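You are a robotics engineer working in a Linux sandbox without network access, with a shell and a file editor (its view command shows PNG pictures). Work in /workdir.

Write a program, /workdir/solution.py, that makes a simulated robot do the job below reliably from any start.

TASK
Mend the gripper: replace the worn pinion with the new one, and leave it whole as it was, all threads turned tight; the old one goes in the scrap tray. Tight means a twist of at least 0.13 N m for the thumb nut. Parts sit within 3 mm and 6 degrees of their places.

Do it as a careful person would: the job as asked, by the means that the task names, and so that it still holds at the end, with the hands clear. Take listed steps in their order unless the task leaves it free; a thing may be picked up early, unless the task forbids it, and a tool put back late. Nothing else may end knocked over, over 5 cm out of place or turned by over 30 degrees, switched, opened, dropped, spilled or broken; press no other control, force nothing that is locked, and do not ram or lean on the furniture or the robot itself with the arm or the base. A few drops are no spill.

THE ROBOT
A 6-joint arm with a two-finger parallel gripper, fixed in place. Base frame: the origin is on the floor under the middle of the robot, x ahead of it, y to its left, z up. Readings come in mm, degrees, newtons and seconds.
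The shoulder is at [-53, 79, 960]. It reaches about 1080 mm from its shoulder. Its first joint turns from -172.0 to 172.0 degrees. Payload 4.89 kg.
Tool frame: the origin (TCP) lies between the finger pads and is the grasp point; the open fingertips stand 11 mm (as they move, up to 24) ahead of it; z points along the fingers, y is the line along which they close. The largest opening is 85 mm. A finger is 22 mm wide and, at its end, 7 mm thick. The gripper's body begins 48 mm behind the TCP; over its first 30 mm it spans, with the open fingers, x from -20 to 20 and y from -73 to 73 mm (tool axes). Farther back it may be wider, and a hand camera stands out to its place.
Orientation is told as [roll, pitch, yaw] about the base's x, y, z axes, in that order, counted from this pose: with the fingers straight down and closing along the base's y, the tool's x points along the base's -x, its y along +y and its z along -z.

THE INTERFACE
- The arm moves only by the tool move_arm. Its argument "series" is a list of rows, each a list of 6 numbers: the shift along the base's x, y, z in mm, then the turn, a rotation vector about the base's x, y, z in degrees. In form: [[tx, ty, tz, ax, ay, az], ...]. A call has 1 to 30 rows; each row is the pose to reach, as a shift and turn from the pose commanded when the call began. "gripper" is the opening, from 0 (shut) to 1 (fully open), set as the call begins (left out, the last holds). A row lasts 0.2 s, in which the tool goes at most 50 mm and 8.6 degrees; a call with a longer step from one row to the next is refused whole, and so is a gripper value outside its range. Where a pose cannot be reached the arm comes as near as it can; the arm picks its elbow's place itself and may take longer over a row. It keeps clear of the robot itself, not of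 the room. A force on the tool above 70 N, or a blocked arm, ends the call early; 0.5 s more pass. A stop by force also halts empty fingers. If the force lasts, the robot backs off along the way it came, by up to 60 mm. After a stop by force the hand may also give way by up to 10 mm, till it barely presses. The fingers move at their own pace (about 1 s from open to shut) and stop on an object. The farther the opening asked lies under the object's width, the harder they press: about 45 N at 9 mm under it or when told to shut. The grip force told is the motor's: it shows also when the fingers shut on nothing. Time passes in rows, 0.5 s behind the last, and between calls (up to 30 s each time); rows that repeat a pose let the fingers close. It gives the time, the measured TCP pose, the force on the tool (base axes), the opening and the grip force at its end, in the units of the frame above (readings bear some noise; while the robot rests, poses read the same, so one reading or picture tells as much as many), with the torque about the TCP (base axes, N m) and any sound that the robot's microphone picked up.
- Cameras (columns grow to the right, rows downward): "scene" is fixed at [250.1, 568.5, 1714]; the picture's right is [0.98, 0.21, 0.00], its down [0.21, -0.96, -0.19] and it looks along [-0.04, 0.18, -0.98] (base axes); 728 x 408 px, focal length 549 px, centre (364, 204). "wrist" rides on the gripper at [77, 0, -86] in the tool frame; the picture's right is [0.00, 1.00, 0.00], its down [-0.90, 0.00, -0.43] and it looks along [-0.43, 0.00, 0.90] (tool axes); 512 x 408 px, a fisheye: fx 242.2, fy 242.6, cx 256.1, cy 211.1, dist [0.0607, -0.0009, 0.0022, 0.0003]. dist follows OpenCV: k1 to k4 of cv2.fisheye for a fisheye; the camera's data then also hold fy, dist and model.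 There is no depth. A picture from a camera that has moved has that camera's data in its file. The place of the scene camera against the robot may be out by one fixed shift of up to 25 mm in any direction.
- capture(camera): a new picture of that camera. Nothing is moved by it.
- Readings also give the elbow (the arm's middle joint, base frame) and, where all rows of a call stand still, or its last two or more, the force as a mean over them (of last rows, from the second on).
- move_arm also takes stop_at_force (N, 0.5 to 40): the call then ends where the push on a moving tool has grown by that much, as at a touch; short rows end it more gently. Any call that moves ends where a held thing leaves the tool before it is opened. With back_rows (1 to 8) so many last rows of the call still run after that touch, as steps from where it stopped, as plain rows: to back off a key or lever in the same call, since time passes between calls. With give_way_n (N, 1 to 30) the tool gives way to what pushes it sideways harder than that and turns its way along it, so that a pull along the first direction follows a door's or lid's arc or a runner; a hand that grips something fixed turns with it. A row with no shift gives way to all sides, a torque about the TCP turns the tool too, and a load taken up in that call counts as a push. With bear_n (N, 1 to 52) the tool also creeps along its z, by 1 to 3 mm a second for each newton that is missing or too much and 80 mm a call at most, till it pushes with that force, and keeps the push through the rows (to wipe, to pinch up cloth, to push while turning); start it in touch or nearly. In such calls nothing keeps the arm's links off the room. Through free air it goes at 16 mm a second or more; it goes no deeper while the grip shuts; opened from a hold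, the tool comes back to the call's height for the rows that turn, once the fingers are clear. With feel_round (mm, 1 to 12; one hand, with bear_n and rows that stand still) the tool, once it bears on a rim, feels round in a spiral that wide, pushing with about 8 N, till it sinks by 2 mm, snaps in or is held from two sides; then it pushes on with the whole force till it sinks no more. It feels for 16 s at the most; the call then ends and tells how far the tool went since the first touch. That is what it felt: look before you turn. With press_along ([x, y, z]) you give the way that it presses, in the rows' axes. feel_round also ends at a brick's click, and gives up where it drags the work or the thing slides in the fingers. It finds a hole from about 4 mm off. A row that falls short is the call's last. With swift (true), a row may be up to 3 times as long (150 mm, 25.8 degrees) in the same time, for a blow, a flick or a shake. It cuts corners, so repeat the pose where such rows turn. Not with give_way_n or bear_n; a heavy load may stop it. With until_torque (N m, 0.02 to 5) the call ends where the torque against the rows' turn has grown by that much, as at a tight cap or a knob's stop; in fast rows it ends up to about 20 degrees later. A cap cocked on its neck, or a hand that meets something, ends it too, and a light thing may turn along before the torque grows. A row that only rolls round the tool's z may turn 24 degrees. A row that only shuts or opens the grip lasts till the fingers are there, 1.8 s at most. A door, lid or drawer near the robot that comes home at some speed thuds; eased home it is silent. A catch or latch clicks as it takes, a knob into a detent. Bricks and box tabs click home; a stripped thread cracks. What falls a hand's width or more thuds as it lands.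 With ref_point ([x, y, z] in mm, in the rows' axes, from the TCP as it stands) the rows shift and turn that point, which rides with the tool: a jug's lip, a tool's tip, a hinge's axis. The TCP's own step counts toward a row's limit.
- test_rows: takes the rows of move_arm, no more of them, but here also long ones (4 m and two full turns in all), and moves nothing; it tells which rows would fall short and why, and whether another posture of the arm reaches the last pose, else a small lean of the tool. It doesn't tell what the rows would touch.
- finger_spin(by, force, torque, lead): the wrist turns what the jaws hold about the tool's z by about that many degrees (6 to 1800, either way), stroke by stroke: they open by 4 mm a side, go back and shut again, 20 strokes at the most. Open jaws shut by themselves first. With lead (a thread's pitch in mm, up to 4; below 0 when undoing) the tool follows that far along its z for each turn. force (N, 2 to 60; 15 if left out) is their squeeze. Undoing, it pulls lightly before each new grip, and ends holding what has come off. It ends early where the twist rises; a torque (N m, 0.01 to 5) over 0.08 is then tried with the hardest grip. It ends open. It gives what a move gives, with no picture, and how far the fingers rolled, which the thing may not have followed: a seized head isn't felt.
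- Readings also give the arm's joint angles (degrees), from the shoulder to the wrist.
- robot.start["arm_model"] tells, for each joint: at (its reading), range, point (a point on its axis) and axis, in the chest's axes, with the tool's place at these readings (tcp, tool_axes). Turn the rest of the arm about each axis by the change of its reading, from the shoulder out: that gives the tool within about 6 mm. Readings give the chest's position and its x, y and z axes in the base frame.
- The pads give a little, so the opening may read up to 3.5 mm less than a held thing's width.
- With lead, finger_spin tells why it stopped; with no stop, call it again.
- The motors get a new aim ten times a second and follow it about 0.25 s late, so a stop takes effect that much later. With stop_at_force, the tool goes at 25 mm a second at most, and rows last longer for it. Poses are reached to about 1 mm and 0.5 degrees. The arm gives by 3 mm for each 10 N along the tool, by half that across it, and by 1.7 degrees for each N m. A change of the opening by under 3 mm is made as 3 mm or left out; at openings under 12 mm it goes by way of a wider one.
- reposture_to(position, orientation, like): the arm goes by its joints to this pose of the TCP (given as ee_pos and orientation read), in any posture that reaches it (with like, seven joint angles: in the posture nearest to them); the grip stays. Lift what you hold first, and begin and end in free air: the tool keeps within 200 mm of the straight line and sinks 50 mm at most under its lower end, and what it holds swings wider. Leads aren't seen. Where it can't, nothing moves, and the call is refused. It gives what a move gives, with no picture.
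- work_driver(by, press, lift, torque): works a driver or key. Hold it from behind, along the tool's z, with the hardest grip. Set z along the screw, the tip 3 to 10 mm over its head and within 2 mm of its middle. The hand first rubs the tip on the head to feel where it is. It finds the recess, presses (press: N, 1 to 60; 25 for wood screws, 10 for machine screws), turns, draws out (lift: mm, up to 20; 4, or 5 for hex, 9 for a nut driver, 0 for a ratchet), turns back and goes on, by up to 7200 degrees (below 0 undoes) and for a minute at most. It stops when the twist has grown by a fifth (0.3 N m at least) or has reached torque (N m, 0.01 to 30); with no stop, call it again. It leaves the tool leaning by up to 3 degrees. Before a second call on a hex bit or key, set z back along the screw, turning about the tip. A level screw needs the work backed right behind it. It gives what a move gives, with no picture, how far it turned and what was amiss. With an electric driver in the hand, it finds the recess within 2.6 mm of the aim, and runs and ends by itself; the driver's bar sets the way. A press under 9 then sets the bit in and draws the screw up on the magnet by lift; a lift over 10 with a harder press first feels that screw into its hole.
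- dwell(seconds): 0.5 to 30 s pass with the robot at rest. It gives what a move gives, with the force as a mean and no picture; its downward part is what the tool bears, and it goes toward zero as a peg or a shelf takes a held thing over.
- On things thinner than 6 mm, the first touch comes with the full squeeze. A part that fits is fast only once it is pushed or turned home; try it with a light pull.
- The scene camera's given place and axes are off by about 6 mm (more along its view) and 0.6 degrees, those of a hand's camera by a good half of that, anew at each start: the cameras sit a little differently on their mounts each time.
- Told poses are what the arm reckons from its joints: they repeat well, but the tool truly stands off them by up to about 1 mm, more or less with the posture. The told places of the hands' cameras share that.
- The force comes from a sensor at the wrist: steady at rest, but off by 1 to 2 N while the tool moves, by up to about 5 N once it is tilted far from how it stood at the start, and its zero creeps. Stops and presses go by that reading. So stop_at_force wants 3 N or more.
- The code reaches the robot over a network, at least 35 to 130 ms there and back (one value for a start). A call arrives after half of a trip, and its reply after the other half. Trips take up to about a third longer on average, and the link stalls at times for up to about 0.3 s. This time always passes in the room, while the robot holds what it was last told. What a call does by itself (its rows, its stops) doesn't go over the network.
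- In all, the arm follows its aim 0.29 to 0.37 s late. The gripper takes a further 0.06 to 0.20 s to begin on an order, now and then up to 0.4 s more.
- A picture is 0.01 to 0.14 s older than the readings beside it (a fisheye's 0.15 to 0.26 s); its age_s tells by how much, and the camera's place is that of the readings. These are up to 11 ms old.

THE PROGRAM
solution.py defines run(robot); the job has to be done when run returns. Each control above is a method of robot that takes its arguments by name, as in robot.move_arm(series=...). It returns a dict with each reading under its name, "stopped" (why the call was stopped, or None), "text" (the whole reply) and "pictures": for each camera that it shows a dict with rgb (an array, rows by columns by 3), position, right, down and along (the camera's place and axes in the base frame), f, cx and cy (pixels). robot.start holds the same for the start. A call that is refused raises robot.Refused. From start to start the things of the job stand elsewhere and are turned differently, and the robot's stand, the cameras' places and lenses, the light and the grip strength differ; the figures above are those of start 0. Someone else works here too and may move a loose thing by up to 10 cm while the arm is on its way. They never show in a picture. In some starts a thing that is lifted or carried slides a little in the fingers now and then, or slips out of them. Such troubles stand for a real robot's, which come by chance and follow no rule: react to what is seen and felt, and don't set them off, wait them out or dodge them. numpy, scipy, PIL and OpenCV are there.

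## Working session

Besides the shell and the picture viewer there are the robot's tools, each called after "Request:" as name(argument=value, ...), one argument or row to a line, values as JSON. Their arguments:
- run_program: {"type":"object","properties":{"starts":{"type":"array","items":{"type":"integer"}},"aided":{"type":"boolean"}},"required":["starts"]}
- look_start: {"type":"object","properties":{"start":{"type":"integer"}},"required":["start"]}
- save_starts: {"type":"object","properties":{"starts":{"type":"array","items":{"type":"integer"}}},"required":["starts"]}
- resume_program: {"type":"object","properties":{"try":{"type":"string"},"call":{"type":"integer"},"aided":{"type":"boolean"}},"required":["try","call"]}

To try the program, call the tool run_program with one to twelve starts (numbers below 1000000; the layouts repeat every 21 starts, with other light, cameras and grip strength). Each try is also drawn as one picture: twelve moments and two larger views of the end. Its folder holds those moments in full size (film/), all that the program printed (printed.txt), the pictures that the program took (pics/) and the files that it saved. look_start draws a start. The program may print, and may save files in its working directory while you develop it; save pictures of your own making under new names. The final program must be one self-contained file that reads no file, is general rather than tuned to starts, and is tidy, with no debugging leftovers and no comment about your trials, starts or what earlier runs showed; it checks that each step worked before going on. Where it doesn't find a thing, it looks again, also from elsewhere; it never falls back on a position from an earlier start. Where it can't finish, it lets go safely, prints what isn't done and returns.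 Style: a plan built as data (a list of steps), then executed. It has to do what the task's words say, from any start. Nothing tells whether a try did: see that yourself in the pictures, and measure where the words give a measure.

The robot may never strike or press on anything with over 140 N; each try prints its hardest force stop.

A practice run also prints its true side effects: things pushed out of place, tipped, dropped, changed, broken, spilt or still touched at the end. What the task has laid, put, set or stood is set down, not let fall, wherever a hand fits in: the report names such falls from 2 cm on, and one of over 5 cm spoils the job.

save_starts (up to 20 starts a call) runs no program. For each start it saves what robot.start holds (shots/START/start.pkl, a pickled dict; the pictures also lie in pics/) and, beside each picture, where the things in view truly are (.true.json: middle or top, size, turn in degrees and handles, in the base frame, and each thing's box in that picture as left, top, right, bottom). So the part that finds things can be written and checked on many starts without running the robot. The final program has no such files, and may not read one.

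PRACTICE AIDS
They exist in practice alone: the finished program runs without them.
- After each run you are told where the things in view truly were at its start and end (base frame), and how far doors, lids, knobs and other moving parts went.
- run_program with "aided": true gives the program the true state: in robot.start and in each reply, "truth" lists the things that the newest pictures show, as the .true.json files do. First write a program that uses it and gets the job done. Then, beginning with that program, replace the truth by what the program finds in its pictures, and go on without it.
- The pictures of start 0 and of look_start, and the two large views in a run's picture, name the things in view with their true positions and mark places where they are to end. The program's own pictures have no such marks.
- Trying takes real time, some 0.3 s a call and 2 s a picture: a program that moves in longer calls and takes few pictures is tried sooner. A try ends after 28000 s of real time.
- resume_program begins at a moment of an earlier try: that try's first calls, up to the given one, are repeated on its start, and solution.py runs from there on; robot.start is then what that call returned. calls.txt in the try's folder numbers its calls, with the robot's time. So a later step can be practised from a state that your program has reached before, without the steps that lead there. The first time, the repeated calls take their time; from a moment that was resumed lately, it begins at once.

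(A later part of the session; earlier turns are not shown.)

```bash
cd /workdir && cat src/a*.py src/b*.py src/c*.py
```

```text
"""Mend the gripper on the bench: strip it, swap the worn pinion for the new one, rebuild it.

Lengths are in mm, angles in degrees and forces in N. A pose is a 4 x 4 matrix.
"""
from copy import copy
from functools import lru_cache
from operator import itemgetter
from typing import NamedTuple

import cv2
import numpy as np
from scipy import ndimage
from scipy.spatial import ConvexHull
from scipy.spatial.transform import Rotation

first = itemgetter(0)


# ---------------------------------------------------------------- poses

def rot(vector):
    return Rotation.from_rotvec(vector, degrees=True).as_matrix()


def rotvec(matrix):
    return Rotation.from_matrix(matrix[:3, :3]).as_rotvec(degrees=True)


def frame(x=0.0, y=0.0, z=0.0, rx=0.0, ry=0.0, rz=0.0):
    """A turn by rz about z, then a tilt by the rotation vector (rx, ry), then a shift."""
    pose = np.eye(4)
    pose[:3, :3] = rot([rx, ry, 0.0]) @ rot([0.0, 0.0, rz])
    pose[:3, 3] = x, y, z
    return pose


def unframe(pose):
    """The six numbers from which frame() makes this pose."""
    axis = np.cross([0.0, 0.0, 1.0], pose[:3, 2])
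    sine = np.linalg.norm(axis)
    axis = axis / sine if sine > 1e-9 else np.array([1.0, 0.0, 0.0])
    tilt = axis * np.degrees(np.arctan2(sine, pose[2, 2]))
    flat = rot(-tilt) @ pose[:3, :3]
    return np.array([*pose[:3, 3], *tilt[:2], np.degrees(np.arctan2(flat[1, 0], flat[0, 0]))])


def inv(pose):
    return np.linalg.inv(pose)


def carry(pose, points):
    return np.asarray(points, float) @ pose[:3, :3].T + pose[:3, 3]


def wrap(angle, period=360.0):
    return (angle + period / 2) % period - period / 2


def tilt_of(pose):
    return np.degrees(np.arccos(np.clip(pose[2, 2], -1.0, 1.0)))


def apart(a, b):
    """Horizontal distance between two poses."""
    return np.linalg.norm(a[:2, 3] - b[:2, 3])


def meeting(sights):
    """The point nearest to some lines, each given by an eye and a point that it seems to see."""
    normal, target = 0.002 * np.eye(3), 0.002 * np.mean([point for _, point in sights], axis=0)
    for eye, point in sights:
        way = (point - eye) / np.linalg.norm(point - eye)
        across = np.eye(3) - np.outer(way, way)
        normal, target = normal + across, target + across @ eye
    return np.linalg.solve(normal, target)


# ---------------------------------------------------------------- shapes

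def disc(radius, count=20):
    angles = np.arange(count) * 2 * np.pi / count
    return radius / np.cos(np.pi / count) ** 0.5 * np.c_[np.cos(angles), np.sin(angles)]


def slab(length, width, radius=0.0, x=0.0):
    """A rectangle about (x, 0), with rounded corners if a radius is given."""
    steps = np.linspace(0, np.pi / 2, 4) if radius else np.zeros(1)
    signs = ((1, 1), (-1, 1), (-1, -1), (1, -1))
    return np.array([(x + sx * (length / 2 - radius) + radius * np.cos(a + k * np.pi / 2),
                      sy * (width / 2 - radius) + radius * np.sin(a + k * np.pi / 2))
                     for k, (sx, sy) in enumerate(signs) for a in steps])


def level(outline, z):
    return np.c_[outline, np.full(len(outline), z)]


def prism(outline, low, high):
    return np.vstack([level(outline, low), level(outline, high)])


class Solid:
    """The convex hull of some corners; weight tells how much its edges count in a fit."""

    def __init__(self, corners, colour="dark", weight=1.0):
        self.corners, self.colour, self.weight = np.asarray(corners, float), colour, weight
        self.middle = self.corners.mean(0)
        hull = ConvexHull(self.corners)
        normals = hull.equations[:, :3]
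        edges = []
        for face, (triangle, neighbours) in enumerate(zip(hull.simplices, hull.neighbors)):
            for k, other in enumerate(neighbours):
                start, end = self.corners[np.delete(triangle, k)]
                length = np.linalg.norm(end - start)
                if other > face and length > 0.5 and normals[face] @ normals[other] < 0.99999:
                    count = max(1, round(length / 2))
                    edges += [(start + (end - start) * (n + 0.5) / count, (end - start) / length,
                               normals[face], normals[other], self.middle) for n in range(count)]
        self.edges = np.array(edges)
        planes = np.unique(hull.equations.round(5), axis=0)
        self.normals, self.offsets = planes[:, :3], -planes[:, 3]

    def span(self, points, ways, margin=0.0):
        """Where the lines points + t * ways enter and leave the solid, grown by a margin."""
        gaps = self.offsets + margin - points @ self.normals.T
        rates = ways @ self.normals.T
        rates = np.where(np.abs(rates) < 1e-9, 1e-9, rates)
        steps = gaps / rates
        return (np.where(rates < 0, steps, -np.inf).max(-1),
                np.where(rates > 0, steps, np.inf).min(-1))

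    def hides(self, points, eye, margin):
        enter, leave = self.span(points, eye - points, margin)
        return np.maximum(enter, 0.0) < np.minimum(leave, 1.0)


class Shape:
    """Solids that make up one thing; those that sit on others are listed after them."""

    def __init__(self, *solids):
        self.solids = solids
        self.corners = np.vstack([s.corners for s in solids])
        self.middle = (self.corners.min(0) + self.corners.max(0)) / 2
        owners = [s for s in solids if s.weight for _ in s.edges]
        self.edges = np.vstack([s.edges for s in solids if s.weight])
        self.weights = np.array([s.weight for s in owners])
        self.dark = np.array([s.colour == "dark" for s in owners])

    def at(self, pose, weight=1.0):
        return [Solid(carry(pose, s.corners), s.colour, s.weight * weight) for s in self.solids]

    def rest(self, pose):
        """The pose, shifted to touch the plane z = 0 with the shape's middle over the origin."""
        return frame(*-carry(pose, self.middle)[:2], -carry(pose, self.corners)[:, 2].min()) @ pose

    def hides(self, points, eye, margin):
        return np.any([s.hides(points, eye, margin) for s in self.solids], axis=0)

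    def outline(self, eye):
        """Indices of the edge samples that show as edges from this eye."""
        points = self.edges[:, 0]
        sight = eye - points
        sight /= np.linalg.norm(sight, axis=1, keepdims=True)
        one, other = np.einsum("ij,ikj->ki", sight, self.edges[:, 2:4])
        sharp = np.einsum("ij,ij->i", self.edges[:, 2], self.edges[:, 3]) < 0.6
        rim = one * other < 0
        shown = np.flatnonzero(rim | sharp & (np.minimum(one, other) > 0.2) & ~self.dark)
        return shown[~self.hides(points[shown] + 0.5 * sight[shown], eye, -0.01)]


# ---------------------------------------------------------------- the parts
# Each has its origin in the middle of its underside. The stand's origin is the gearbox floor.

STAND_HEIGHT = 75.0
COVER_TOP = 28.0
KNOB_TOP = 41.0
STUD_X = 78.0
POST_X = 40.0
TOOTH_PITCH = 360 / 14
TOOTH_HEIGHT = 10.0
TRAY_FLOOR = 4.0


def mark(outline, z, weight=1.0):
    return Solid(prism(outline, z, z + 0.05), "dark", weight)


def bore(length, weight):
    return [mark(disc(3.05, 12), z, weight) for z in (-0.05, length)]


def pinion_shape(colour):
    return Shape(Solid(prism(disc(14.5), 0, TOOTH_HEIGHT), colour, 0),
                 Solid(prism(disc(8), TOOTH_HEIGHT, 23), colour), *bore(23, 3))


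NUT = Shape(Solid(prism(disc(7, 16), 0, 4), "brass"), Solid(prism(disc(10.9), 4, 15), "brass"),
            *bore(15, 2))
NEW_PINION = pinion_shape("grey")
WORN_PINION = pinion_shape("brown")
FINGER = Shape(Solid([*prism(slab(20, 21.7), 0, 25), *level(slab(7.5, 18, x=6.25), 66)]),
               Solid(prism(slab(2, 17, x=11), 38.3, 65.2), "orange"))
COVER = Shape(Solid(prism(slab(184, 56, 7.5), 0, COVER_TOP), "grey"),
              *[mark(slab(38, 13.6, x=x), COVER_TOP) for x in (-POST_X, POST_X)],
              *[mark(disc(3.5, 12) + (x, 0), COVER_TOP) for x in (-STUD_X, STUD_X)],
              Solid(prism(slab(25.7, 25.7, 2.5), COVER_TOP, KNOB_TOP - 0.3)))
STAND = Shape(Solid(prism(slab(120, 100), -STAND_HEIGHT, -69), "blue"),
              Solid(prism(disc(28, 12), -69, -22)),
              Solid(prism(slab(184, 56), -22, 0)))
GEARBOX = Shape(*STAND.solids, Solid(prism(slab(184, 56), 0, 0.1), "grey"),
                Solid(prism(slab(130, 50), 0, 11), "grey"),
                *[Solid(prism(slab(20, 30, x=x), 11, 24), "grey") for x in (-POST_X, POST_X)],
                *[Solid(prism(slab(12, 12, x=x), 24, 40), "grey") for x in (-POST_X, POST_X)],
                *[Solid(prism(slab(6, 6, x=x), 0, 37), "grey") for x in (-STUD_X, STUD_X)])
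WHOLE = Shape(*STAND.at(frame(), 0), *COVER.solids,
              *NUT.at(frame(-STUD_X, 0, COVER_TOP)), *NUT.at(frame(STUD_X, 0, COVER_TOP)),
              *FINGER.at(frame(-POST_X, 0, COVER_TOP), 0.3),
              *FINGER.at(frame(POST_X, 0, COVER_TOP, rz=180), 0.3))
TRAY = Shape(Solid(prism(slab(120, 100, 6), 0, TRAY_FLOOR), "red", 0),
             *[Solid(prism(slab(4, 100, x=x), 0, 25), "red") for x in (-58, 58)],
             *[Solid(prism(slab(120, 4) + (0, y), 0, 25), "red") for y in (-48, 48)])


def tip_reach(opening):
    """How far the fingertips stand ahead of the TCP."""
    return np.sqrt(57.15 ** 2 - (opening / 2 - 5) ** 2) - 33.0


@lru_cache(maxsize=None)
def hand_shape(opening, with_camera=True):
    """The gripper in the hand's frame: origin at the TCP, z up its fingers, y across its jaws."""
    tip, gap = -tip_reach(opening), opening / 2

    def link(half_width, side, *outline):
        return Solid([(x, side * y, z) for x in (-half_width, half_width) for y, z in outline])

    solids = [piece for side in (-1, 1) for piece in (
        link(11, side, (gap, tip), (gap + 7, tip), (gap + 13, tip + 38), (gap, tip + 38)),
        link(14, side, (gap + 1, tip + 38), (gap + 16, tip + 37), (gap + 33, tip + 52),
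             (gap + 33, tip + 64), (gap + 1, tip + 58)),
        link(20, side, (gap + 1, tip + 48), (gap + 15, tip + 48), (73, 65), (73, 90), (5, 90)))]
    solids.append(Solid(prism(disc(39, 12), 64, 110)))
    if with_camera:
        solids.append(Solid([(x, y, z) for y in (-25, 25)
                             for x, z in ((-50, 68), (-97, 82), (-105, 115), (-50, 115))]))
    return Shape(*solids)


@lru_cache(maxsize=None)
def cloud(shape):
    """Points all over a shape, for telling how near it comes to other things."""
    points = []
    for solid in shape.solids:
        axes = [np.arange(low + 1, high, 7.0)
                for low, high in zip(solid.corners.min(0), solid.corners.max(0))]
        grid = np.stack(np.meshgrid(*axes), -1).reshape(-1, 3)
        depth = (solid.offsets - grid @ solid.normals.T).min(1, initial=np.inf)
        points += [solid.corners, solid.edges[::3, 0], grid[(depth > 0) & (depth < 7)]]
    return np.vstack(points)


class Kind(NamedTuple):
    shape: Shape
    cues: tuple          # (colour, width) of the blobs that give it away
    period: float        # the turn after which it is the same again
    likeness: float = 0.48   # the least score in a picture with which it counts as found
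    merit: float = 0.95      # the same for close pictures, with the agreement of the edges added
    width: float = 0     # between the jaws, when it stands
    grasp: float = 0     # height of the TCP over its underside
    turns: tuple = ()    # the hand's possible turns against it, the best first
    entry: float = 0     # height over its seat at which it is free of its mount
    tilts: tuple = ()    # the tilts (rx, ry) at which it can lie
    waist: float = 0     # where along its axis it is gripped when it lies
    girth: float = 0     # its width there
    rights: float = 0    # the tilt from which it safely settles upright


PINION = dict(period=TOOTH_PITCH, width=15.5, grasp=36, turns=tuple(np.arange(14) * TOOTH_PITCH),
              entry=24, tilts=((0, 90), (0, 117), (0, 180)), waist=8.5, girth=28, rights=24)
KINDS = {
    "finger": Kind(FINGER, (("dark", 24),), 360, width=22, grasp=29, turns=(180, 0), entry=12,
                   tilts=((0, -107), (0, -90), (0, 87), (92, 0), (-92, 0)), waist=14, girth=21, rights=10),
    "nut": Kind(NUT, (("brass", 22),), 1, width=21, grasp=26, turns=tuple(range(0, 360, 15)), entry=9,
                tilts=((0, 45), (0, 90), (0, 180)), waist=10.5, girth=21, rights=22),
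    "cover": Kind(COVER, (("grey", 56), ("dark", 26)), 180, merit=1.3, width=26, grasp=53, turns=(0, 180), entry=40,
                  tilts=((90, 0),), waist=41, girth=26, rights=24),
    "worn pinion": Kind(WORN_PINION, (("brown", 28),), likeness=0.37, merit=0.85, **PINION),
    "new pinion": Kind(NEW_PINION, (("grey", 30),), **PINION),
    "tray": Kind(TRAY, (("red", 100),), 180),
}
SEATS = {
    "left finger": frame(-POST_X, 0, COVER_TOP),
    "right finger": frame(POST_X, 0, COVER_TOP, rz=180),
    "left nut": frame(-STUD_X, 0, COVER_TOP),
    "right nut": frame(STUD_X, 0, COVER_TOP),
    "cover": frame(),
    "worn pinion": frame(),
    "new pinion": frame(),
    "tray": frame(),
}


@lru_cache(maxsize=None)
def stances(kind, fallen):
    """The poses in which a part may rest at the origin: for each tilt, a list of its yaws."""
    groups = []
    for tilt in ((0, 0), *kind.tilts) if fallen else ((0, 0),):
        period = kind.period if tilt[1] in (0, 180) and tilt[0] == 0 else 360
        yaws = np.arange(0, period, 12 if kind.period > 90 else 30)
        groups.append([kind.shape.rest(frame(rz=yaw) @ frame(0, 0, 0, *tilt)) for yaw in yaws])
    return groups


# ---------------------------------------------------------------- pictures

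COLOURS = ("other", "wood", "dark", "grey", "brass", "brown", "orange", "red", "blue")
# How well a pixel's label (column; the last is "hidden") speaks for a colour (row).
EVIDENCE = np.c_[np.eye(len(COLOURS)), np.full(len(COLOURS), 0.25)].astype(np.float32)
EVIDENCE[COLOURS.index("brown"), [COLOURS.index("other"), COLOURS.index("dark")]] = 0.6


def name_colours(rgb):
    """Each pixel's index in COLOURS, judged against the bench's wood to cancel the lighting."""
    logs = np.log(cv2.GaussianBlur(rgb, (0, 0), 0.7) + 6)
    tones = np.dstack([logs.mean(2), logs[..., 0] - logs[..., 1], logs[..., 1] - logs[..., 2]])
    lit = tones[tones[..., 0] > 3.8]
    counts, reds, yellows = np.histogram2d(lit[:, 1], lit[:, 2], (30, 40), ((0, 0.6), (0.15, 0.95)))
    counts = ndimage.gaussian_filter(counts, 1.5)
    peaks = np.argwhere((counts == ndimage.maximum_filter(counts, 5)) & (counts >= counts.max() / 8))
    i, j = peaks[peaks[:, 1].argmax()]
    wood = lit[(np.abs(lit[:, 1] - reds[i]) < 0.08) & (np.abs(lit[:, 2] - yellows[j]) < 0.1)]
    light, red, yellow = np.moveaxis(tones - (np.median(wood, 0) if len(wood) else 0), 2, 0)
    rules = (("orange", (red > 0.4) & (yellow > 0.12)), ("red", red > 0.4),
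             ("blue", (red < -0.33) & (yellow < -0.55) & (light > -1.9)),
             ("brass", (red > -0.05) & (yellow > 0.42)),
             ("brown", (red > 0.1) & (yellow > 0.08) & (light < -0.4)),
             ("grey", (red + yellow < -0.25) & (red > -0.33) & (light > -0.9)),
             ("dark", (light < -1.15) | (red + yellow < -0.25) & (light <= -0.9)),
             ("wood", (np.abs(red) < 0.12) & (np.abs(yellow) < 0.2)))
    return np.select([test for _, test in rules], [COLOURS.index(name) for name, _ in rules])


class View:
    """A picture with its lens, the pose of its camera and, for the wrist's, that of the hand."""

    def __init__(self, picture, hand=None, opening=0.0):
        self.rgb = np.asarray(picture["rgb"], np.float32)
        self.colours = name_colours(self.rgb)
        self.size = np.array(self.rgb.shape[1::-1])
        self.focal = np.array([picture["f"], picture.get("fy", picture["f"])])
        self.centre = np.array([picture["cx"], picture["cy"]])
        self.bend = picture["dist"] if picture.get("model") == "fisheye" else None
        u, _, vt = np.linalg.svd(np.array([picture[k] for k in ("right", "down", "along")]).T)
        self.camera = frame(*picture["position"])
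        self.camera[:3, :3] = u @ vt
        self.hand = hand
        self.blockers = [] if hand is None else [(hand_shape(round(opening), False), hand)]

    def from_hand(self):
        """The same picture, with the hand's frame in place of the base's."""
        view = copy(self)
        view.camera, view.hand = inv(self.hand) @ self.camera, frame()
        view.blockers = [(self.blockers[0][0], frame())]
        return view

    def stretch(self, angle):
        return np.polyval([*self.bend[::-1], 1.0], angle ** 2)

    def pixels(self, points, camera=None):
        local = carry(inv(self.camera if camera is None else camera), points)
        flat, depth = local[..., :2], local[..., 2:]
        if self.bend is None:
            return self.centre + self.focal * flat / np.maximum(depth, 1.0)
        radius = np.linalg.norm(flat, axis=-1, keepdims=True) + 1e-9
        angle = np.minimum(np.arctan2(radius, depth), 1.6)
        return self.centre + self.focal * flat / radius * angle * self.stretch(angle)

    def rays(self, pixels):
        flat = (np.asarray(pixels, float) - self.centre) / self.focal
        radius = np.linalg.norm(flat, axis=-1, keepdims=True) + 1e-9
        angle = np.arctan(radius)
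        if self.bend is not None:
            for _ in range(8):
                angle = radius / self.stretch(angle)
        local = np.concatenate([flat / radius * np.sin(angle), np.cos(angle)], -1)
        return local @ self.camera[:3, :3].T

    def on_level(self, pixels, z):
        rays, eye = self.rays(pixels), self.camera[:3, 3]
        return eye + rays * (z - eye[2]) / np.minimum(rays[..., 2:], -1e-3)

    def inside(self, pixels, margin=0.0):
        within = np.all((pixels >= margin) & (pixels <= self.size - 1 - margin), axis=-1)
        if self.bend is not None:
            within &= np.linalg.norm(pixels - self.centre, axis=-1) < 1.1 * self.focal[0] - margin
        return within

    def paint(self, shape, pose, corner=(0, 0), size=None):
        """The shape's colours as this camera would see them, within a window."""
        width, height = self.size if size is None else size
        canvas = np.zeros((height, width), np.uint8)
        eye = carry(inv(pose), self.camera[:3, 3])
        middles = np.array([s.middle for s in shape.solids])
        behind = np.triu([s.hides(middles, eye, -0.01) for s in shape.solids], 1).any(0)
        for k in np.argsort(np.where(behind, -1, 1) * np.arange(len(middles))):
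            solid = shape.solids[k]
            points = np.vstack([solid.corners, solid.edges[::8, 0]])
            pixels = np.round((self.pixels(carry(pose, points)) - corner) * 8)
            cv2.fillConvexPoly(canvas, cv2.convexHull(pixels.astype(np.int32)),
                               COLOURS.index(solid.colour), shift=3)
        return canvas

    def clear(self, others=()):
        """The pixels that show neither the hand nor the given (shape, pose) pairs."""
        taken = ~self.inside(np.stack(np.meshgrid(*map(np.arange, self.size)), -1))
        for shape, pose in (*self.blockers, *others):
            taken |= self.paint(shape, pose) > 0
        return ~ndimage.binary_dilation(taken, iterations=2)

    def labels(self, others=()):
        """The pixels' colours: wood where the given things account for them, -1 behind the hand."""
        labels = self.colours.copy()
        for shape, pose in others:
            canvas = self.paint(shape, pose)
            for index in {COLOURS.index(solid.colour) for solid in shape.solids}:
                near = cv2.dilate((canvas == index).astype(np.uint8), np.ones((5, 5))) > 0
                labels[near & (self.colours == index)] = COLOURS.index("wood")
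        return np.where(self.clear(), labels, -1)

    def likeness(self, shape, pose, labels, slack):
        """Slides the shape's picture by up to slack pixels; gives the best score and its pose."""
        pixels = self.pixels(carry(pose, shape.corners))
        rim = max(2, int(0.12 * np.ptp(pixels, axis=0).min()))
        corner = np.floor(pixels.min(0)).astype(int) - 2 * rim
        size = np.ceil(pixels.max(0)).astype(int) + 2 * rim - corner
        if size.max() > 600 or not self.inside(pixels.mean(0)):
            return 0.0, pose
        canvas = self.paint(shape, pose, corner, size)
        ring = ndimage.binary_dilation(canvas > 0, iterations=rim) & (canvas == 0)
        columns, rows = (np.arange(c - slack, c + s + slack) for c, s in zip(corner, size))
        window = np.ix_(rows.clip(0, self.size[1] - 1), columns.clip(0, self.size[0] - 1))
        areas = np.bincount(canvas.ravel())[1:]
        shares = areas ** 0.7 / max((areas ** 0.7).sum(), 1)
        scores = np.zeros((2 * slack + 1,) * 2)
        for index in np.flatnonzero(areas) + 1:
            share = shares[index - 1]
            stencil = share * ((canvas == index) / areas[index - 1] - ring / ring.sum())
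            scores += cv2.matchTemplate(EVIDENCE[index][labels[window]], stencil.astype(np.float32),
                                        cv2.TM_CCORR)
        shift = np.array(np.unravel_index(scores.argmax(), scores.shape))[::-1] - slack
        middle = carry(pose, shape.middle)
        moved = self.on_level(self.pixels(middle) + shift, middle[2])
        return scores.max(), frame(*(moved - middle)) @ pose

    def blobs(self, colour, width, labels):
        """Pixels at the middles of blobs of this colour and about this width, the plainest first."""
        field = (labels == COLOURS.index(colour)).astype(np.float32)
        blur = max(1.5, 0.3 * width)
        field = cv2.GaussianBlur(field, (0, 0), blur) - cv2.GaussianBlur(field, (0, 0), 2.5 * blur)
        peaks = np.argwhere((field == ndimage.maximum_filter(field, int(4 * blur))) & (field > 0.04))
        return peaks[np.argsort(-field[tuple(peaks.T)]), ::-1]

    def search(self, shape, cues, stances, wanted, others=()):
        """Looks for the shape at blobs of the cues' (colour, width) where wanted(point) holds.

        stances are its possible poses at x = y = 0. Returns (score, pose) pairs, the best first.
        """
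        labels = self.labels(others)
        middles = [carry(stance, shape.middle) for stance in stances]
        height = middles[0][2]
        scale = self.focal[0] / (self.camera[2, 3] - height)
        slack = int(0.5 * np.ptp(shape.corners, axis=0).max() * scale) + 2
        found = []
        for colour, width in cues:
            peaks = self.blobs(colour, width * scale, labels)
            for peak in [p for p in peaks if wanted(self.on_level(p, height))][:5]:
                tries = [self.likeness(shape, frame(*self.on_level(peak, middle[2]) - middle) @ stance,
                                       labels, slack) for stance, middle in zip(stances, middles)]
                tries.sort(key=first, reverse=True)
                found.append(max((self.likeness(shape, pose, labels, 4) for _, pose in tries[:4]),
                                 key=first))
        return sorted((pair for pair in found if wanted(pair[1][:3, 3])), key=first, reverse=True)

    def find_edges(self, shape, pose, camera, blockers, reach):
        """Pairs each visible edge sample with the nearest strong edge of the picture."""
        eye = camera[:3, 3]
        shown = shape.outline(carry(inv(pose), eye))
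        points = carry(pose, shape.edges[shown, 0])
        pixels = self.pixels(points, camera)
        runs = self.pixels(points + 0.1 * shape.edges[shown, 1] @ pose[:3, :3].T, camera) - pixels
        scale = np.linalg.norm(runs, axis=1) + 1e-9
        keep = self.inside(pixels, reach + 2)
        for other, place in (*self.blockers, *blockers):
            keep &= ~other.hides(carry(inv(place), points), carry(inv(place), eye), 1.0)
        if not keep.any():
            return np.zeros((0, 3)), np.zeros((0, 2)), np.zeros((0, 2)), np.zeros(0)
        shown, pixels, scale = shown[keep], pixels[keep], scale[keep]
        runs = runs[keep] / scale[:, None]
        normals = runs[:, ::-1] * [1, -1]
        outward = pixels - self.pixels(carry(pose, shape.edges[shown, 4]), camera)
        normals[np.einsum("ij,ij->i", normals, outward) < 0] *= -1
        offsets = np.arange(-reach - 1, reach + 1.01, 0.5)
        line = pixels[:, None] + offsets[:, None] * normals[:, None]
        profile = sum(cv2.remap(self.rgb, (line + k * runs[:, None]).astype(np.float32), None,
                                cv2.INTER_CUBIC) for k in (-0.7, 0.0, 0.7)) / 3
        change = profile[:, 2:] - profile[:, :-2]
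        slope = np.linalg.norm(change, axis=2) * ~(shape.dark[shown, None] & (change.sum(2) < 0))
        left, mid, right = slope[:, :-2], slope[:, 1:-1], slope[:, 2:]
        offsets = offsets[2:-2]
        merit = np.sqrt(mid) * (mid >= left) * (mid > right) * np.exp(-(offsets / reach) ** 2)
        best = np.arange(len(merit)), merit.argmax(1)
        left, mid, right = left[best], mid[best], right[best]
        shift = offsets[best[1]] + 0.25 * (right - left) / np.maximum(2 * mid - left - right, 1e-3)
        weights = (shape.weights[shown] * (merit[best] > 0) * mid ** 2 / (mid ** 2 + 15 ** 2)
                   * np.minimum(scale * 10, 1.0))
        shift = np.where(weights > 0, shift, 0.0)
        return shape.edges[shown, 0], pixels + shift[:, None] * normals, normals, weights


def fit_edges(arrange, spreads, reaches=(5, 3, 2, 2)):
    """Finds the numbers for which the models' edges fall on the pictures' edges.

    arrange(numbers) lists (view, camera, shape, pose, blockers); spreads tells how far each number
    is expected from zero. Returns the numbers and the share of the edges that agree.
    """
    spreads = np.asarray(spreads, float)
    free = np.flatnonzero(spreads)
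    numbers = np.zeros(len(spreads))

    def misses(values, pairs):
        return np.concatenate([
            np.einsum("ij,ij->i", view.pixels(carry(pose, points), camera) - found, normals)
            for (view, camera, _, pose, _), (points, found, normals, _)
            in zip(arrange(values), pairs)])

    for reach in reaches:
        pairs = [view.find_edges(shape, pose, camera, blockers, reach)
                 for view, camera, shape, pose, blockers in arrange(numbers)]
        weights = np.concatenate([pair[3] for pair in pairs])
        miss = misses(numbers, pairs)
        slopes = np.array([(misses(numbers + 0.01 * np.eye(len(numbers))[k], pairs) - miss) / 0.01
                           for k in free]).T
        step = np.zeros(len(free))
        for _ in range(6):
            trust = weights / (1 + ((miss + slopes @ step) / (0.25 * reach)) ** 2)
            prior = spreads[free] ** -2.0
            step = -np.linalg.solve(slopes.T * trust @ slopes + np.diag(prior),
                                    slopes.T * trust @ miss + prior * numbers[free])
        numbers[free] += step
    agree = (np.abs(miss + slopes @ step) < 0.8) & (weights > 0.05)
    return numbers, agree.sum() / max(len(agree), 20)


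def fit_pose(views, shape, pose, spreads, others=(), reaches=(5, 3, 2, 2)):
    """Refines a pose: shifts along the base's axes and turns about the shape's middle."""
    middle = frame(*carry(pose, shape.middle))

    def moved(numbers):
        return middle @ frame(*numbers) @ inv(middle) @ pose

    numbers, agreement = fit_edges(
        lambda x: [(view, view.camera, shape, moved(x), others) for view in views], spreads, reaches)
    return moved(numbers), agreement


def tooth_phase(view, pose):
    """The turn that brings a pinion model's teeth onto those in the picture, and how plain they are."""
    angles = np.radians(np.arange(0, 360, 2.0))
    rings = np.array([np.c_[r * np.cos(angles), r * np.sin(angles), np.full(len(angles), TOOTH_HEIGHT - 1)]
                      for r in (12.5, 13.5, 14.5)])
    points, eye = carry(pose, rings), view.camera[:3, 3]
    shown = ~NEW_PINION.solids[1].hides(rings, carry(inv(pose), eye), 0.5)
    for other, place in view.blockers:
        shown &= ~other.hides(carry(inv(place), points), carry(inv(place), eye), 1.0)
    blue = cv2.remap(view.rgb[..., 2], view.pixels(points).astype(np.float32), None, cv2.INTER_CUBIC)
    smooth = ndimage.gaussian_filter1d(np.array([blue * shown, shown], float), 8, mode="wrap")
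    ripple = (blue - smooth[0] / np.maximum(smooth[1], 1e-3)) * shown
    wave = (ripple * np.exp(14j * (angles - np.pi / 2))).sum()
    return np.degrees(np.angle(wave)) / 14, abs(wave) / max(np.abs(ripple).sum(), 1e-3)
```

```bash
cd /workdir && cat src/d*.py src/e*.py
```

```text
# ---------------------------------------------------------------- the arm
# An aim is the six numbers of frame() for the hand; its last, the yaw, may pass a half turn.

class Setback(Exception):
    """Something went wrong that another attempt may put right."""


class Slipped(Setback):
    """The held part has left the jaws."""


class GiveUp(Exception):
    """The job can't be carried on."""


def raised(aim, height):
    return np.add(aim, (0, 0, height, 0, 0, 0))


def rolled(aim, angle):
    return np.add(aim, (0, 0, 0, 0, 0, angle))


def between(start, end, step=40.0, turn=7.5, roll=20.0):
    """Aims from just after start to end, spaced so that each is one row."""
    change = np.subtract(end, start)
    tilt = np.linalg.norm(change[3:5])
    only_rolls = tilt < 1e-6 and np.abs(change[:3]).max() < 2
    turning = (tilt + abs(change[5])) / (roll if only_rolls else turn)
    count = int(max(1, np.ceil(max(np.linalg.norm(change[:3]) / step, turning) - 1e-6)))
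    return [start + change * (k + 1) / count for k in range(count)]


class Arm:
    """Motion in absolute aims, on top of the robot's relative rows."""

    STRETCH = 812.0
    ROLL = 168.0
    HOUSING = np.vstack([level(disc(55, 10), 0), level(disc(40, 8), -40), [(0, 0, -57)]])

    def __init__(self, robot):
        self.robot, self.reply = robot, robot.start
        chest = np.array(self.reply["chest axes"]).T
        self.shoulder = self.reply["chest position"] + chest @ self.reply["arm_model"]["point"][0]
        self.aim = self.where()
        self.opening = 85.0
        self.holding = False

    def wrist(self, aim):
        """The middles of the three wrist joints, from the hand's end, and the first joint's swing."""
        pose = frame(*aim)
        last = carry(pose, (0, 0, 242))
        x, y, _ = last - self.shoulder
        swing = np.arctan2(y, x) - np.arcsin(134 / max(np.hypot(x, y), 134))
        across = np.array([-np.sin(swing), np.cos(swing), 0.0])
        link = np.cross(across, pose[:3, 2])
        middle = last - 100 * link / np.linalg.norm(link)
        return np.array([last, middle, middle - 134 * across]), np.degrees(swing)

    def housings(self, aim):
        """Points on the undersides of the wrist joints' housings."""
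        return (self.wrist(aim)[0][:, None] + self.HOUSING).reshape(-1, 3)

    def posture(self, aim):
        """How far the arm is stretched, how its last joint is rolled and how its first is swung."""
        joints, swing = self.wrist(aim)
        x, y, _ = rot([*aim[3:5], 0.0]).T @ (joints[0] - joints[1])
        roll = swing + wrap(np.degrees(np.arctan2(y, x)) - swing) - aim[5]
        return np.linalg.norm(joints[2] - self.shoulder), roll, swing

    def aim_for(self, pose):
        """The aim for a pose of the hand, with the yaw that keeps the last joint in its range."""
        aim = unframe(pose)
        roll = self.posture(aim)[1]
        return rolled(aim, roll - wrap(roll))

    def reaches(self, aim):
        stretch, roll, _ = self.posture(aim)
        return stretch <= self.STRETCH and abs(roll) <= self.ROLL

    def leaned(self, aim):
        """The aim with the fingers leaned outwards just enough for the arm to get there."""
        aim = np.array(aim, float)
        swing = np.radians(self.posture(aim)[2])
        for _ in range(160):
            if self.posture(aim)[0] <= self.STRETCH:
                break
            aim[3:5] += 0.5 * np.sin(swing), -0.5 * np.cos(swing)
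        return aim

    def pose(self):
        pose = frame(*self.reply["ee_pos"])
        pose[:3, :3] = Rotation.from_euler("xyz", self.reply["orientation"], True).as_matrix()
        return pose

    def where(self):
        return self.aim_for(self.pose())

    def heard(self, sound):
        return sound in str(self.reply.get("heard", ""))

    def take(self, reply):
        """Notes a reply, and sees to it that what was held is still there."""
        self.reply = reply
        if self.holding and ("left the tool" in str(reply["stopped"]) or reply["grip_width"] < 6):
            self.holding, self.aim = False, self.where()
            raise Slipped("it slipped out of the jaws")

    def follow(self, aims, opening=None, **options):
        """Runs through the aims, one a row. Tells whether it got to the last."""
        if opening is not None:
            self.opening, self.holding, options["gripper"] = opening, False, opening / 85
        for done in range(0, len(aims), 30):
            start, batch = frame(*self.aim), aims[done:done + 30]
            rows = [[*(aim[:3] - self.aim[:3]), *rotvec(frame(*aim) @ inv(start))] for aim in batch]
            self.take(self.robot.move_arm(series=np.array(rows).tolist(), **options))
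            options.pop("gripper", None)
            if self.reply["stopped"] or "out of reach" in self.reply["text"]:
                self.aim = self.where()
                return False
            self.aim = np.array(batch[-1])
        return True

    def go(self, *stops, opening=None, step=40.0):
        """Moves through free air, leaning where the arm's reach asks for it."""
        aims = [self.aim]
        for start, stop in zip((self.aim, *stops), stops):
            for aim in between(start, stop, step):
                aims += between(aims[-1], self.leaned(aim), 1.2 * step, 8.3)
        if not self.follow(aims[1:], opening):
            raise Setback("the arm was stopped on its way")

    def settle(self, aim, opening=None):
        """Goes to an aim in free air and takes out a miss that is more than the arm's scatter."""
        aim = self.leaned(aim)
        for _ in range(3):
            self.go(aim, opening=opening)
            miss, opening = self.where() - aim, None
            far = np.abs(miss) > (0.9, 0.9, 0.9, 0.38, 0.38, 0.6)
            self.aim = aim + miss * np.where(far, 0.85, (0.3, 0.3, 0.3, 0, 0, 0))
            if not far.any():
                break

    def feel(self, aim, force, gently=6.0):
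        """Moves towards an aim, slowly over its last stretch. Tells whether it touched something."""
        way = aim - self.aim
        near = aim - way * min(1.0, gently / max(np.linalg.norm(way[:3]), 1e-6))
        aims = between(self.aim, near, 4.8) + between(near, aim, 1.2)
        return not self.follow(aims, stop_at_force=force)

    def feel_round(self):
        """Bears down lightly and feels round for the place where the held part sinks."""
        self.follow([self.aim] * 2, bear_n=8, feel_round=2)
        self.aim = self.where()

    def rest(self):
        """Stands still for a moment; gives the push on the hand upwards and the torque about z."""
        self.take(self.robot.dwell(seconds=0.5))
        return np.array([self.reply["force"][2], self.reply["moment"][2]])

    def tug(self, height):
        """Pulls lightly upwards, and tells whether the gripped part held on."""
        self.aim = start = self.where()
        before = self.rest()[0]
        self.follow(between(start, raised(start, height), 1.2))
        pull, rise = before - self.rest()[0], self.where()[2] - start[2]
        self.follow([start])
        return pull > 2 and rise < height - 1

    def set_jaws(self, opening):
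        self.follow([self.aim], opening)
        return self.reply["grip_width"]

    def grip(self, width):
        """Shuts the jaws on something that should be about this wide."""
        found = self.set_jaws(0)
        if abs(found - width) > 4:
            raise Setback(f"the jaws shut to {found:.0f} mm, not to about {width:.0f} mm")
        self.holding = True


# ---------------------------------------------------------------- the bench

class Part:
    """One thing and what is known of it."""

    def __init__(self, name):
        self.name = name
        self.kind = KINDS[name.removeprefix("left ").removeprefix("right ")]
        self.shape, self.toothed = self.kind.shape, self.kind.period == TOOTH_PITCH
        self.state = "lost"      # or missing, mounted, held, loose
        self.pose = None         # where it is, or last was
        self.seat = None         # where it belongs in the gripper
        self.grip = None         # its pose in the hand
        self.hold = None         # how it was last gripped
        self.kept = None         # a place on the bench that is kept free for it
        self.fell = False        # it may lie anyhow
        self.laid = False        # it was set down by the hand where it is
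        self.turned = 0.0        # how far it has been turned along its thread
        self.misses = []         # poses of the hand from which it could not be gripped

    @property
    def upright(self):
        return tilt_of(self.pose) < 5

    @property
    def bottom(self):
        return carry(self.pose, self.shape.corners)[:, 2].min()


class Bench:
    """Where the gripper's stand and the parts are, and a map of the rest of the bench."""

    CELL = 2.0
    CELLS = 600

    def __init__(self):
        self.parts = {name: Part(name) for name in SEATS}
        self.stand = None
        self.bare = np.zeros((self.CELLS, self.CELLS), bool)
        self.board = ~self.bare
        self.clutter = np.zeros(self.bare.shape, np.float32)

    @property
    def top(self):
        return self.stand[2, 3] - STAND_HEIGHT

    def set_stand(self, pose):
        self.stand = pose
        for name, part in self.parts.items():
            part.seat = pose @ SEATS[name]
            if name not in ("new pinion", "tray"):
                part.state, part.pose = "mounted", part.seat

    def things(self, skip=None):
        """(shape, pose) of the stand and of every part that is known to stand somewhere."""
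        return [(GEARBOX, self.stand)] + [
            (part.shape, part.pose) for part in self.parts.values()
            if part is not skip and part.state in ("mounted", "loose")]

    def others(self, part):
        """The things to tell a part from. A cover that fell may lie where the gearbox would show."""
        things = self.things(part)
        return [(STAND, self.stand), *things[1:]] if part.name == "cover" and part.fell else things

    def cells(self, points):
        """The map's columns and rows under these points."""
        flat = carry(inv(self.stand), points)[..., :2] / self.CELL + self.CELLS / 2
        return np.round(flat).astype(np.int32).clip(0, self.CELLS - 1)

    def under(self, chart, points):
        cells = self.cells(points)
        return chart[cells[..., 1], cells[..., 0]]

    def chart(self, views):
        """Maps the bare wood and, with a generous height, whatever else isn't a known thing."""
        steps = (np.arange(self.CELLS) - self.CELLS / 2) * self.CELL
        x, y = np.meshgrid(steps, steps)
        points = carry(self.stand, np.dstack([x, y, np.full(x.shape, -STAND_HEIGHT)]))
        wood, foreign = np.zeros((2, *x.shape), bool)
        for view in views:
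            pixels = view.pixels(points)
            columns, rows = np.moveaxis(np.round(pixels).astype(int).clip(0, view.size - 1), -1, 0)
            seen = view.inside(pixels) & view.clear(self.things())[rows, columns]
            colours = np.array(COLOURS)[view.colours[rows, columns]]
            wood |= seen & (colours == "wood")
            foreign |= seen & (colours != "wood") & (colours != "brown")
        patches, _ = ndimage.label(ndimage.binary_opening(wood, iterations=2))
        wood = patches == np.bincount(patches[patches > 0]).argmax()
        for shape, pose in self.things()[1:]:
            wood |= self.footprint(shape.corners, pose, 20) & ~foreign
        board = np.zeros(x.shape, np.uint8)
        cv2.fillConvexPoly(board, cv2.convexHull(np.argwhere(wood)[:, ::-1].astype(np.int32)), 1)
        foreign = ndimage.binary_opening(foreign & ~wood & ((board > 0) | (y > 0)), iterations=7)
        depth = ndimage.distance_transform_edt(foreign) * self.CELL
        self.bare, self.board = wood, board > 0
        self.clutter = (foreign * np.minimum(90 + 2 * depth, 300)).astype(np.float32)

    def footprint(self, corners, pose, margin=0):
        patch = np.zeros(self.bare.shape, np.uint8)
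        outline = cv2.convexHull(self.cells(carry(pose, corners)))
        cv2.fillConvexPoly(patch, outline, 1)
        cv2.polylines(patch, [outline], True, 1, max(1, int(2 * margin / self.CELL)))
        return patch > 0

    def heights(self, skip=None):
        """How high things stand over the bench in each cell."""
        heights = self.clutter.copy()
        for shape, pose in self.things(skip):
            for solid in shape.solids:
                patch = self.footprint(solid.corners, pose)
                height = carry(pose, solid.corners)[:, 2].max() - self.top
                heights[patch] = np.maximum(heights[patch], height)
        return heights

    def in_tray(self, point):
        tray = self.parts["tray"]
        return tray.state == "loose" and np.all(np.abs(carry(inv(tray.pose), point)[:2]) < (56, 46))

    def floor_at(self, point):
        """The height of what a small thing at this point lies on: bench, tray or base plate."""
        if self.in_tray(point):
            return self.top + TRAY_FLOOR
        if np.all(np.abs(carry(inv(self.stand), point)[:2]) < (60, 50)):
            return self.top + 6
        return self.top

    def parking(self, part, pose):
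        """Free places for a part that is turned as in this pose: near it, with room all round."""
        heights = self.heights(part)
        for other in self.parts.values():
            if other is not part and other.state == "mounted" and other.kept is not None:
                heights[self.footprint(other.shape.corners, other.kept)] = KNOB_TOP
        rooms = [ndimage.distance_transform_edt(free) * self.CELL
                 for free in (self.bare, heights == 0, heights < 50)]
        wishes = (65, 65 if part.kind is KINDS["finger"] else 40, 70)
        spots = carry(self.stand, [(x, y, -STAND_HEIGHT) for x in range(-400, 401, 20)
                                   for y in range(-220, 101, 15)])
        places = []
        for turn in (0, 45, -45, 90, -90, 135, -135, 180):
            stance = part.shape.rest(frame(rz=turn) @ pose)
            points = spots[:, None] + carry(stance, cloud(part.shape)[::7])
            gaps = np.array([self.under(room, points).min(1) for room in rooms]).T
            costs = (np.linalg.norm(spots[:, :2] - pose[:2, 3], axis=1)
                     + 6 * np.maximum(wishes - gaps, 0).sum(1) + abs(turn) + 60 * (turn % 90 > 0))
            places += [(costs[k], spots[k], stance) for k in np.flatnonzero(gaps.min(1) > 15)]
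        places.sort(key=lambda place: place[0])
        return (frame(*spot) @ stance for _, spot, stance in places[:1200])


class Terrain:
    """Tells how near points come to the things that stand higher than a ground level."""

    GROWTHS = (0, 4, 8, 14, 22)

    def __init__(self, bench, skip=None, ground=0.0):
        self.bench, self.ground = bench, ground
        heights = (bench.heights(skip) + bench.top).astype(np.float32)
        heights[heights < ground + 2] = 0
        self.grown = [cv2.dilate(heights, cv2.getStructuringElement(
            cv2.MORPH_ELLIPSE, (int(2 * growth / bench.CELL) + 1,) * 2)) for growth in self.GROWTHS]

    def clearance(self, points):
        columns, rows = self.bench.cells(points).T
        return min(self.GROWTHS[-1], *(
            max(inner, (points[:, 2] - grown[rows, columns]).min())
            for inner, grown in zip((-100, *self.GROWTHS), self.grown)))

    def headroom(self, points):
        return (points[..., 2] - self.bench.under(self.grown[3], points)).min()
```

```bash
cd /workdir && cat src/f*.py
```

```text
# ---------------------------------------------------------------- looking

class Looking:
    """Moves the hand about over the bench and finds things with its camera."""

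    BENCH_GUESS = 740.0

    def __init__(self, robot):
        self.robot, self.arm, self.bench = robot, Arm(robot), Bench()
        self.parts = self.bench.parts
        self.mount = inv(self.arm.pose()) @ View(robot.start["pictures"]["wrist"]).camera
        self.held = None

    @property
    def heading(self):
        return unframe(self.bench.stand)[5]

    def view(self):
        self.arm.rest()
        picture = self.robot.capture(camera="wrist")["pictures"]["wrist"]
        view = View(picture, self.arm.pose(), self.arm.reply["grip_width"])
        view.camera = view.hand @ self.mount
        if self.held:
            view.blockers.append((self.held.shape, view.hand @ self.held.grip))
        return view

    def bulk(self, aim, opening):
        """Points on the hand, on the wrist and on what is held, at this aim."""
        points = cloud(hand_shape(round(opening)))
        if self.held:
            points = np.vstack([cloud(hand_shape(round(self.held.hold.width))),
                                carry(self.held.grip, cloud(self.held.shape)) - (0, 0, 12)])
        return np.vstack([carry(frame(*aim), points), self.arm.housings(aim)])

    def travel(self, goal, opening=None):
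        """Goes up, across at a height that clears everything on the way, and down."""
        arm, terrain = self.arm, Terrain(self.bench, self.held)
        height = max(arm.aim[2], goal[2])
        start, end = raised(arm.aim, height - arm.aim[2]), raised(goal, height - goal[2])
        points = np.vstack([self.bulk(aim, max(arm.opening, opening or 0))
                            for aim in [start] + between(start, end, 12)])
        lift = max(0.0, 15 - terrain.headroom(points))
        if np.linalg.norm(end[:2] - start[:2]) > 30:
            lift = max(lift, self.bench.top + 72 - points[:, 2].min())
        if opening is not None and height + lift > arm.aim[2] + 5:
            arm.go(raised(start, lift))
        arm.go(raised(start, lift), raised(end, lift), goal, opening=opening)

    def look(self, point, height, yaw=None, past=55):
        """Takes a picture with the hand this high over a point and this far past it."""
        arm, terrain = self.arm, Terrain(self.bench, self.held)
        options = []
        for turn in (0, 30, -30, 60, -60, 90, -90, 135, -135, 180):
            facing = (arm.aim[5] if yaw is None else yaw) + turn
            aim = arm.leaned(arm.aim_for(frame(*point, rz=facing) @ frame(past, 0, height)))
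            lift = max(0, 15 - terrain.headroom(self.bulk(aim, 60)))
            if arm.reaches(aim):
                options.append((lift + 0.5 * abs(turn), raised(aim, lift)))
        if not options:
            raise Setback("there is no reaching over the place to be looked at")
        self.travel(min(options, key=first)[1], None if self.held else 60)
        return self.view()

    def look_from(self, x, y, z, yaw):
        """Takes a picture with the camera at this place in the stand's frame."""
        hand = self.bench.stand @ frame(x, y, z, rz=yaw) @ frame(*-self.mount[:3, 3])
        self.travel(self.arm.aim_for(hand), None if self.held else 85)
        return self.view()

    def stand_in(self, view, near=None):
        """The pose of the whole gripper in a picture, with its y away from the robot, or None."""
        def wanted(point):
            if near is None:
                return 400 < np.linalg.norm((point - self.arm.shoulder)[:2]) < 1050
            return np.linalg.norm(point[:2] - near[:2, 3]) < 160

        height = self.BENCH_GUESS + STAND_HEIGHT if near is None else near[2, 3]
        for z in height + np.array([0, -50, 50]):
            poses = [frame(z=z, rz=yaw) for yaw in range(-90, 90, 12)]
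            for cue in (("brass", 22), ("grey", 56)):
                for score, pose in view.search(WHOLE, [cue], poses, wanted)[:1]:
                    pose, agreement = fit_pose([view], WHOLE, pose, (20, 20, 30, 0, 0, 8),
                                               reaches=(6, 5, 4, 3, 2, 2))
                    if score > 0.45 and agreement > 0.6:
                        away = pose[:3, 1] @ (pose[:3, 3] - self.arm.shoulder) > 0
                        return pose @ frame(rz=0 if away else 180)
        return None

    def discover(self):
        """Finds the gripper roughly: by the scene camera, else by sweeping the hand's camera."""
        arm = self.arm
        for swing in (None, 60, 20, 100, -20, 140):
            guess = None
            if swing is not None:
                post = arm.aim_for(frame(*arm.shoulder, rz=swing) @ frame(540, 0, 150))
                arm.go(raised(arm.aim, max(0, post[2] - arm.aim[2])), post, opening=85)
                guess = self.stand_in(self.view())
            if guess is None:
                guess = self.stand_in(View(self.robot.capture(camera="scene")["pictures"]["scene"]))
            if guess is not None:
                self.bench.set_stand(guess)
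                view = self.look_from(0, -150, 335, 90)
                pose = self.stand_in(view, guess)
                if pose is not None:
                    self.bench.set_stand(pose)
                    return view
        raise GiveUp("the gripper was not found")

    def calibrate(self, views):
        """Fits the gripper's pose and the camera's seat on the hand to pictures from all round."""
        stand, mount = self.bench.stand, self.mount

        def seated(x):
            return frame(x[0], x[1]) @ mount @ frame(0, 0, 0, *x[2:5])

        def arrange(x):
            pose = stand @ frame(*x[5:8], rz=x[8])
            return [(view, view.hand @ seated(x), WHOLE, pose, ()) for view in views]

        x, agreement = fit_edges(arrange, (3, 3, 0.5, 0.5, 0.5, 6, 6, 6, 2), (10, 8, 6, 4, 3, 2, 2))
        if agreement < 0.6:
            raise Setback("the pictures of the gripper don't agree")
        self.mount = seated(x)
        self.bench.set_stand(stand @ frame(*x[5:8], rz=x[8]))

    def touch_top(self, part, margin):
        """Feels with the shut jaws how much higher than expected a mounted part's top is."""
        arm = self.arm
        top = part.shape.corners[:, 2].max()
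        aim = arm.aim_for(frame(*part.seat[:3, 3], rz=self.heading) @ frame(z=top + tip_reach(0)))
        self.travel(raised(aim, 2 * margin + 25), 0)
        arm.settle(raised(aim, 2 * margin + 10))
        if not arm.feel(raised(aim, -margin), 4, gently=2 * margin):
            raise Setback(f"the {part.name} was not felt")
        excess = arm.where()[2] + 0.2 - aim[2]
        arm.go(raised(arm.aim, 60))
        return excess

    def survey(self):
        """Finds the gripper, the tray and the new pinion, and maps the bench round them."""
        bench, cover = self.bench, self.parts["cover"]
        views = [self.discover()]
        views += [self.look_from(*place) for place in (
            (-220, -150, 305, 90), (200, -150, 305, 90), (40, -10, 220, 180), (0, -50, 220, 90),
            (-40, -10, 220, 0), (0, 15, 220, -45))]
        self.calibrate(views)
        error = frame(z=self.touch_top(cover, 18))
        self.mount = error @ self.mount
        bench.set_stand(error @ bench.stand)
        for view in views:
            view.camera = view.hand @ self.mount
        bench.chart(views)
        for name in ("tray", "new pinion"):
            part = self.parts[name]
            part.pose = bench.stand
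            if not any(self.spot(part, view, 520) for view in views):
                self.find(part)
        bench.chart(views)
        cover.kept = next(bench.parking(cover, cover.pose), None)

    def refine(self, part, views, pose):
        """The pose of a part that rests on something level, from its edges."""
        upright = tilt_of(pose) < 5
        turn = 0 if upright and part.kind.period < 90 else 8
        pose, agreement = fit_pose(views, part.shape, pose, (3, 3, 0, 0, 0, turn),
                                   self.bench.others(part), (4, 3, 2, 2))
        if upright and part.toothed:
            pose = pose @ frame(rz=tooth_phase(views[-1], pose)[0])
        return pose, agreement

    def sightings(self, part, view, centre, radius, floor, fallen):
        """(score, pose) of what looks like the part on this floor within a radius, the best first."""
        bench = self.bench

        def wanted(point):
            return (np.linalg.norm(point[:2] - centre[:2]) < radius
                    and bench.under(bench.board, point)
                    and (part.name == "tray" or bench.under(bench.clutter, point) < 130))

        poses = [frame(z=floor) @ pose for group in stances(part.kind, fallen) for pose in group]
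        return view.search(part.shape, part.kind.cues, poses, wanted, bench.others(part))

    def spot(self, part, view, radius):
        """Searches one picture for a part that stands upright within a radius of its last place."""
        bench = self.bench
        found = self.sightings(part, view, part.pose[:3, 3], radius, bench.top, False)
        if part.fell or not found or found[0][0] < part.kind.likeness:
            return False
        pose = found[0][1]
        middle = carry(pose, part.shape.middle)
        rise = 0 if part.name == "tray" else bench.floor_at(middle) - bench.top
        pose = frame(*view.on_level(view.pixels(middle), middle[2] + rise) - middle) @ pose
        part.pose, part.state = self.refine(part, [view], pose)[0], "loose"
        return True

    def judge(self, part, views, middle):
        """The merit and the pose of the stance that best explains pictures of a part at a point."""
        bench, shape, others = self.bench, part.shape, self.bench.others(part)
        labels = [view.labels(others) for view in views]

        def score(pose, slack):
            return np.mean([view.likeness(shape, pose, own, slack)[0]
                            for view, own in zip(views, labels)])

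        verdicts = []
        for group in stances(part.kind, True):
            floor = middle[2] - carry(group[0], shape.middle)[2]
            pose = max((frame(*middle[:2], floor) @ pose for pose in group),
                       key=lambda pose: score(pose, 4))
            pose, _ = fit_pose(views, shape, pose, (4, 4, 4, 0, 0, 10), others, (7, 5, 4, 3))
            rise = bench.floor_at(middle) - carry(pose, shape.corners)[:, 2].min()
            level_fit = fit_pose(views, shape, frame(z=rise * (rise > -5)) @ pose,
                                 (2, 2, 2 * (rise <= -5), 0, 0, 5), others, (3, 2, 2))
            free_fit = fit_pose(views, shape, pose, (2, 2, 2, 5, 5, 5), others, (5, 4, 3, 2, 2))
            verdicts += [(score(pose, 1) + agreement - handicap, pose)
                         for (pose, agreement), handicap in ((level_fit, 0), (free_fit, 0.12))]
        return max(verdicts, key=first)

    def examine(self, part, pose):
        """Looks closely from three sides at what may be a fallen part, and notes how it lies."""
        shape = part.shape
        middle, floor = carry(pose, shape.middle), carry(pose, shape.corners)[:, 2].min()
        views = [self.look((*middle[:2], floor), 105, self.heading + turn, 0)
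                 for turn in (90, -30, 210)]
        for radius in (70, 35):
            found = [(view, pose) for view in views
                     for _, pose in self.sightings(part, view, middle, radius, floor, True)[:1]]
            if len(found) < 2:
                return False
            sights = [(view.camera[:3, 3], carry(pose, shape.middle)) for view, pose in found]
            middle = meeting(sights)
            floor = max(self.bench.top, floor + middle[2] - np.mean([p[2] for _, p in sights]))
        merit, pose = self.judge(part, [view for view, _ in found], middle)
        if merit < part.kind.merit:
            return False
        part.pose, part.state = pose, "loose"
        part.fell = not part.upright or part.bottom > self.bench.top + 8
        if part.upright:
            part.pose = self.refine(part, [view for view, _ in found], pose)[0]
        return True

    def hunt(self, part, view, radius, examined):
        """Searches a picture for a part that lies anyhow, on the bench or on the gripper."""
        bench = self.bench
        found = (self.sightings(part, view, part.pose[:3, 3], radius, bench.top, True)
                 + self.sightings(part, view, bench.stand[:3, 3], 100, bench.top + 95, True))
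        for score, pose in sorted(found, key=first, reverse=True)[:2]:
            if score > 0.7 * part.kind.likeness and all(apart(pose, p) > 25 for p in examined):
                examined.append(pose)
                if self.examine(part, pose):
                    return True
        return False

    def in_seat(self, part, heights=(0,)):
        """Looks for a part in or over its seat from opposite sides, which cancels camera errors."""
        views = []
        for turn in (180, 0):
            hand = part.seat @ frame(z=part.kind.grasp + 52, rz=turn)
            self.travel(self.arm.aim_for(hand), part.kind.width + 25)
            views.append(self.view())
        self.review(views[-1])
        agreement, pose = max((fit_pose(views, part.shape, frame(z=z) @ part.seat,
                                        (1, 1, 0, 0, 0, 0), (), (3, 2, 2))[::-1] for z in heights),
                              key=first)
        if agreement < 0.42 or apart(pose, part.seat) > 3:
            return False
        part.pose = pose
        return True

    def search(self, part):
        """Looks for a part round its last place, then all over the bench, at last in any stance."""
        part.state = "lost"
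        place, examined = (*part.pose[:2, 3], self.bench.top), []
        pin_bare = all(self.parts[name].state != "mounted" for name in ("worn pinion", "new pinion"))

        def views():
            for height, yaw in ((170, None), (230, self.heading + 90), (200, self.heading)):
                yield self.look(place, height, yaw), 260
            for post in ((-220, -150, 305, 90), (0, -230, 260, 90), (220, -150, 305, 90),
                         (160, 20, 240, 150), (0, 60, 260, -50), (-160, 20, 240, 30)):
                yield self.look_from(*post), 800

        if part.fell and part.toothed and pin_bare and self.in_seat(part, range(0, 15, 2)):
            part.state = "loose"
            return True
        return (not part.fell and any(self.spot(part, *view) for view in views())
                or any(self.hunt(part, *view, examined) for view in views()))

    def find(self, part):
        if not self.search(part):
            raise GiveUp(f"the {part.name} was not found")

    def still_there(self, part, view):
        """Checks a loose part against a picture; the pose of one that stands is brought up to date."""
        score, pose = view.likeness(part.shape, part.pose, view.labels(self.bench.others(part)), 6)
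        if part.fell:
            there = score > 0.7 * part.kind.likeness or part.bottom > self.bench.top + 40
        else:
            pose, agreement = self.refine(part, [view], pose)
            there = score > part.kind.likeness and agreement > 0.4
            part.pose = pose if there else part.pose
        part.state = "loose" if there else "lost"
        return there

    def locate(self, part):
        """Makes sure where a part that is off the gripper now is."""
        if part.state != "loose" or not self.still_there(
                part, self.look((*part.pose[:2, 3], part.bottom), 170)):
            self.find(part)

    def review(self, view):
        """Notices loose parts that are no longer where they were."""
        for part in self.parts.values():
            if part.state == "loose" and not part.fell and view.inside(
                    view.pixels(carry(part.pose, part.shape.corners)), 4).all():
                others = self.bench.others(part)
                in_sight = view.clear(others)[view.paint(part.shape, part.pose) > 0].mean() > 0.8
                score, _ = view.likeness(part.shape, part.pose, view.labels(others), 4)
                if in_sight and score < part.kind.likeness - 0.13:
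                    part.state = "lost"
                    self.spot(part, view, 150)
```

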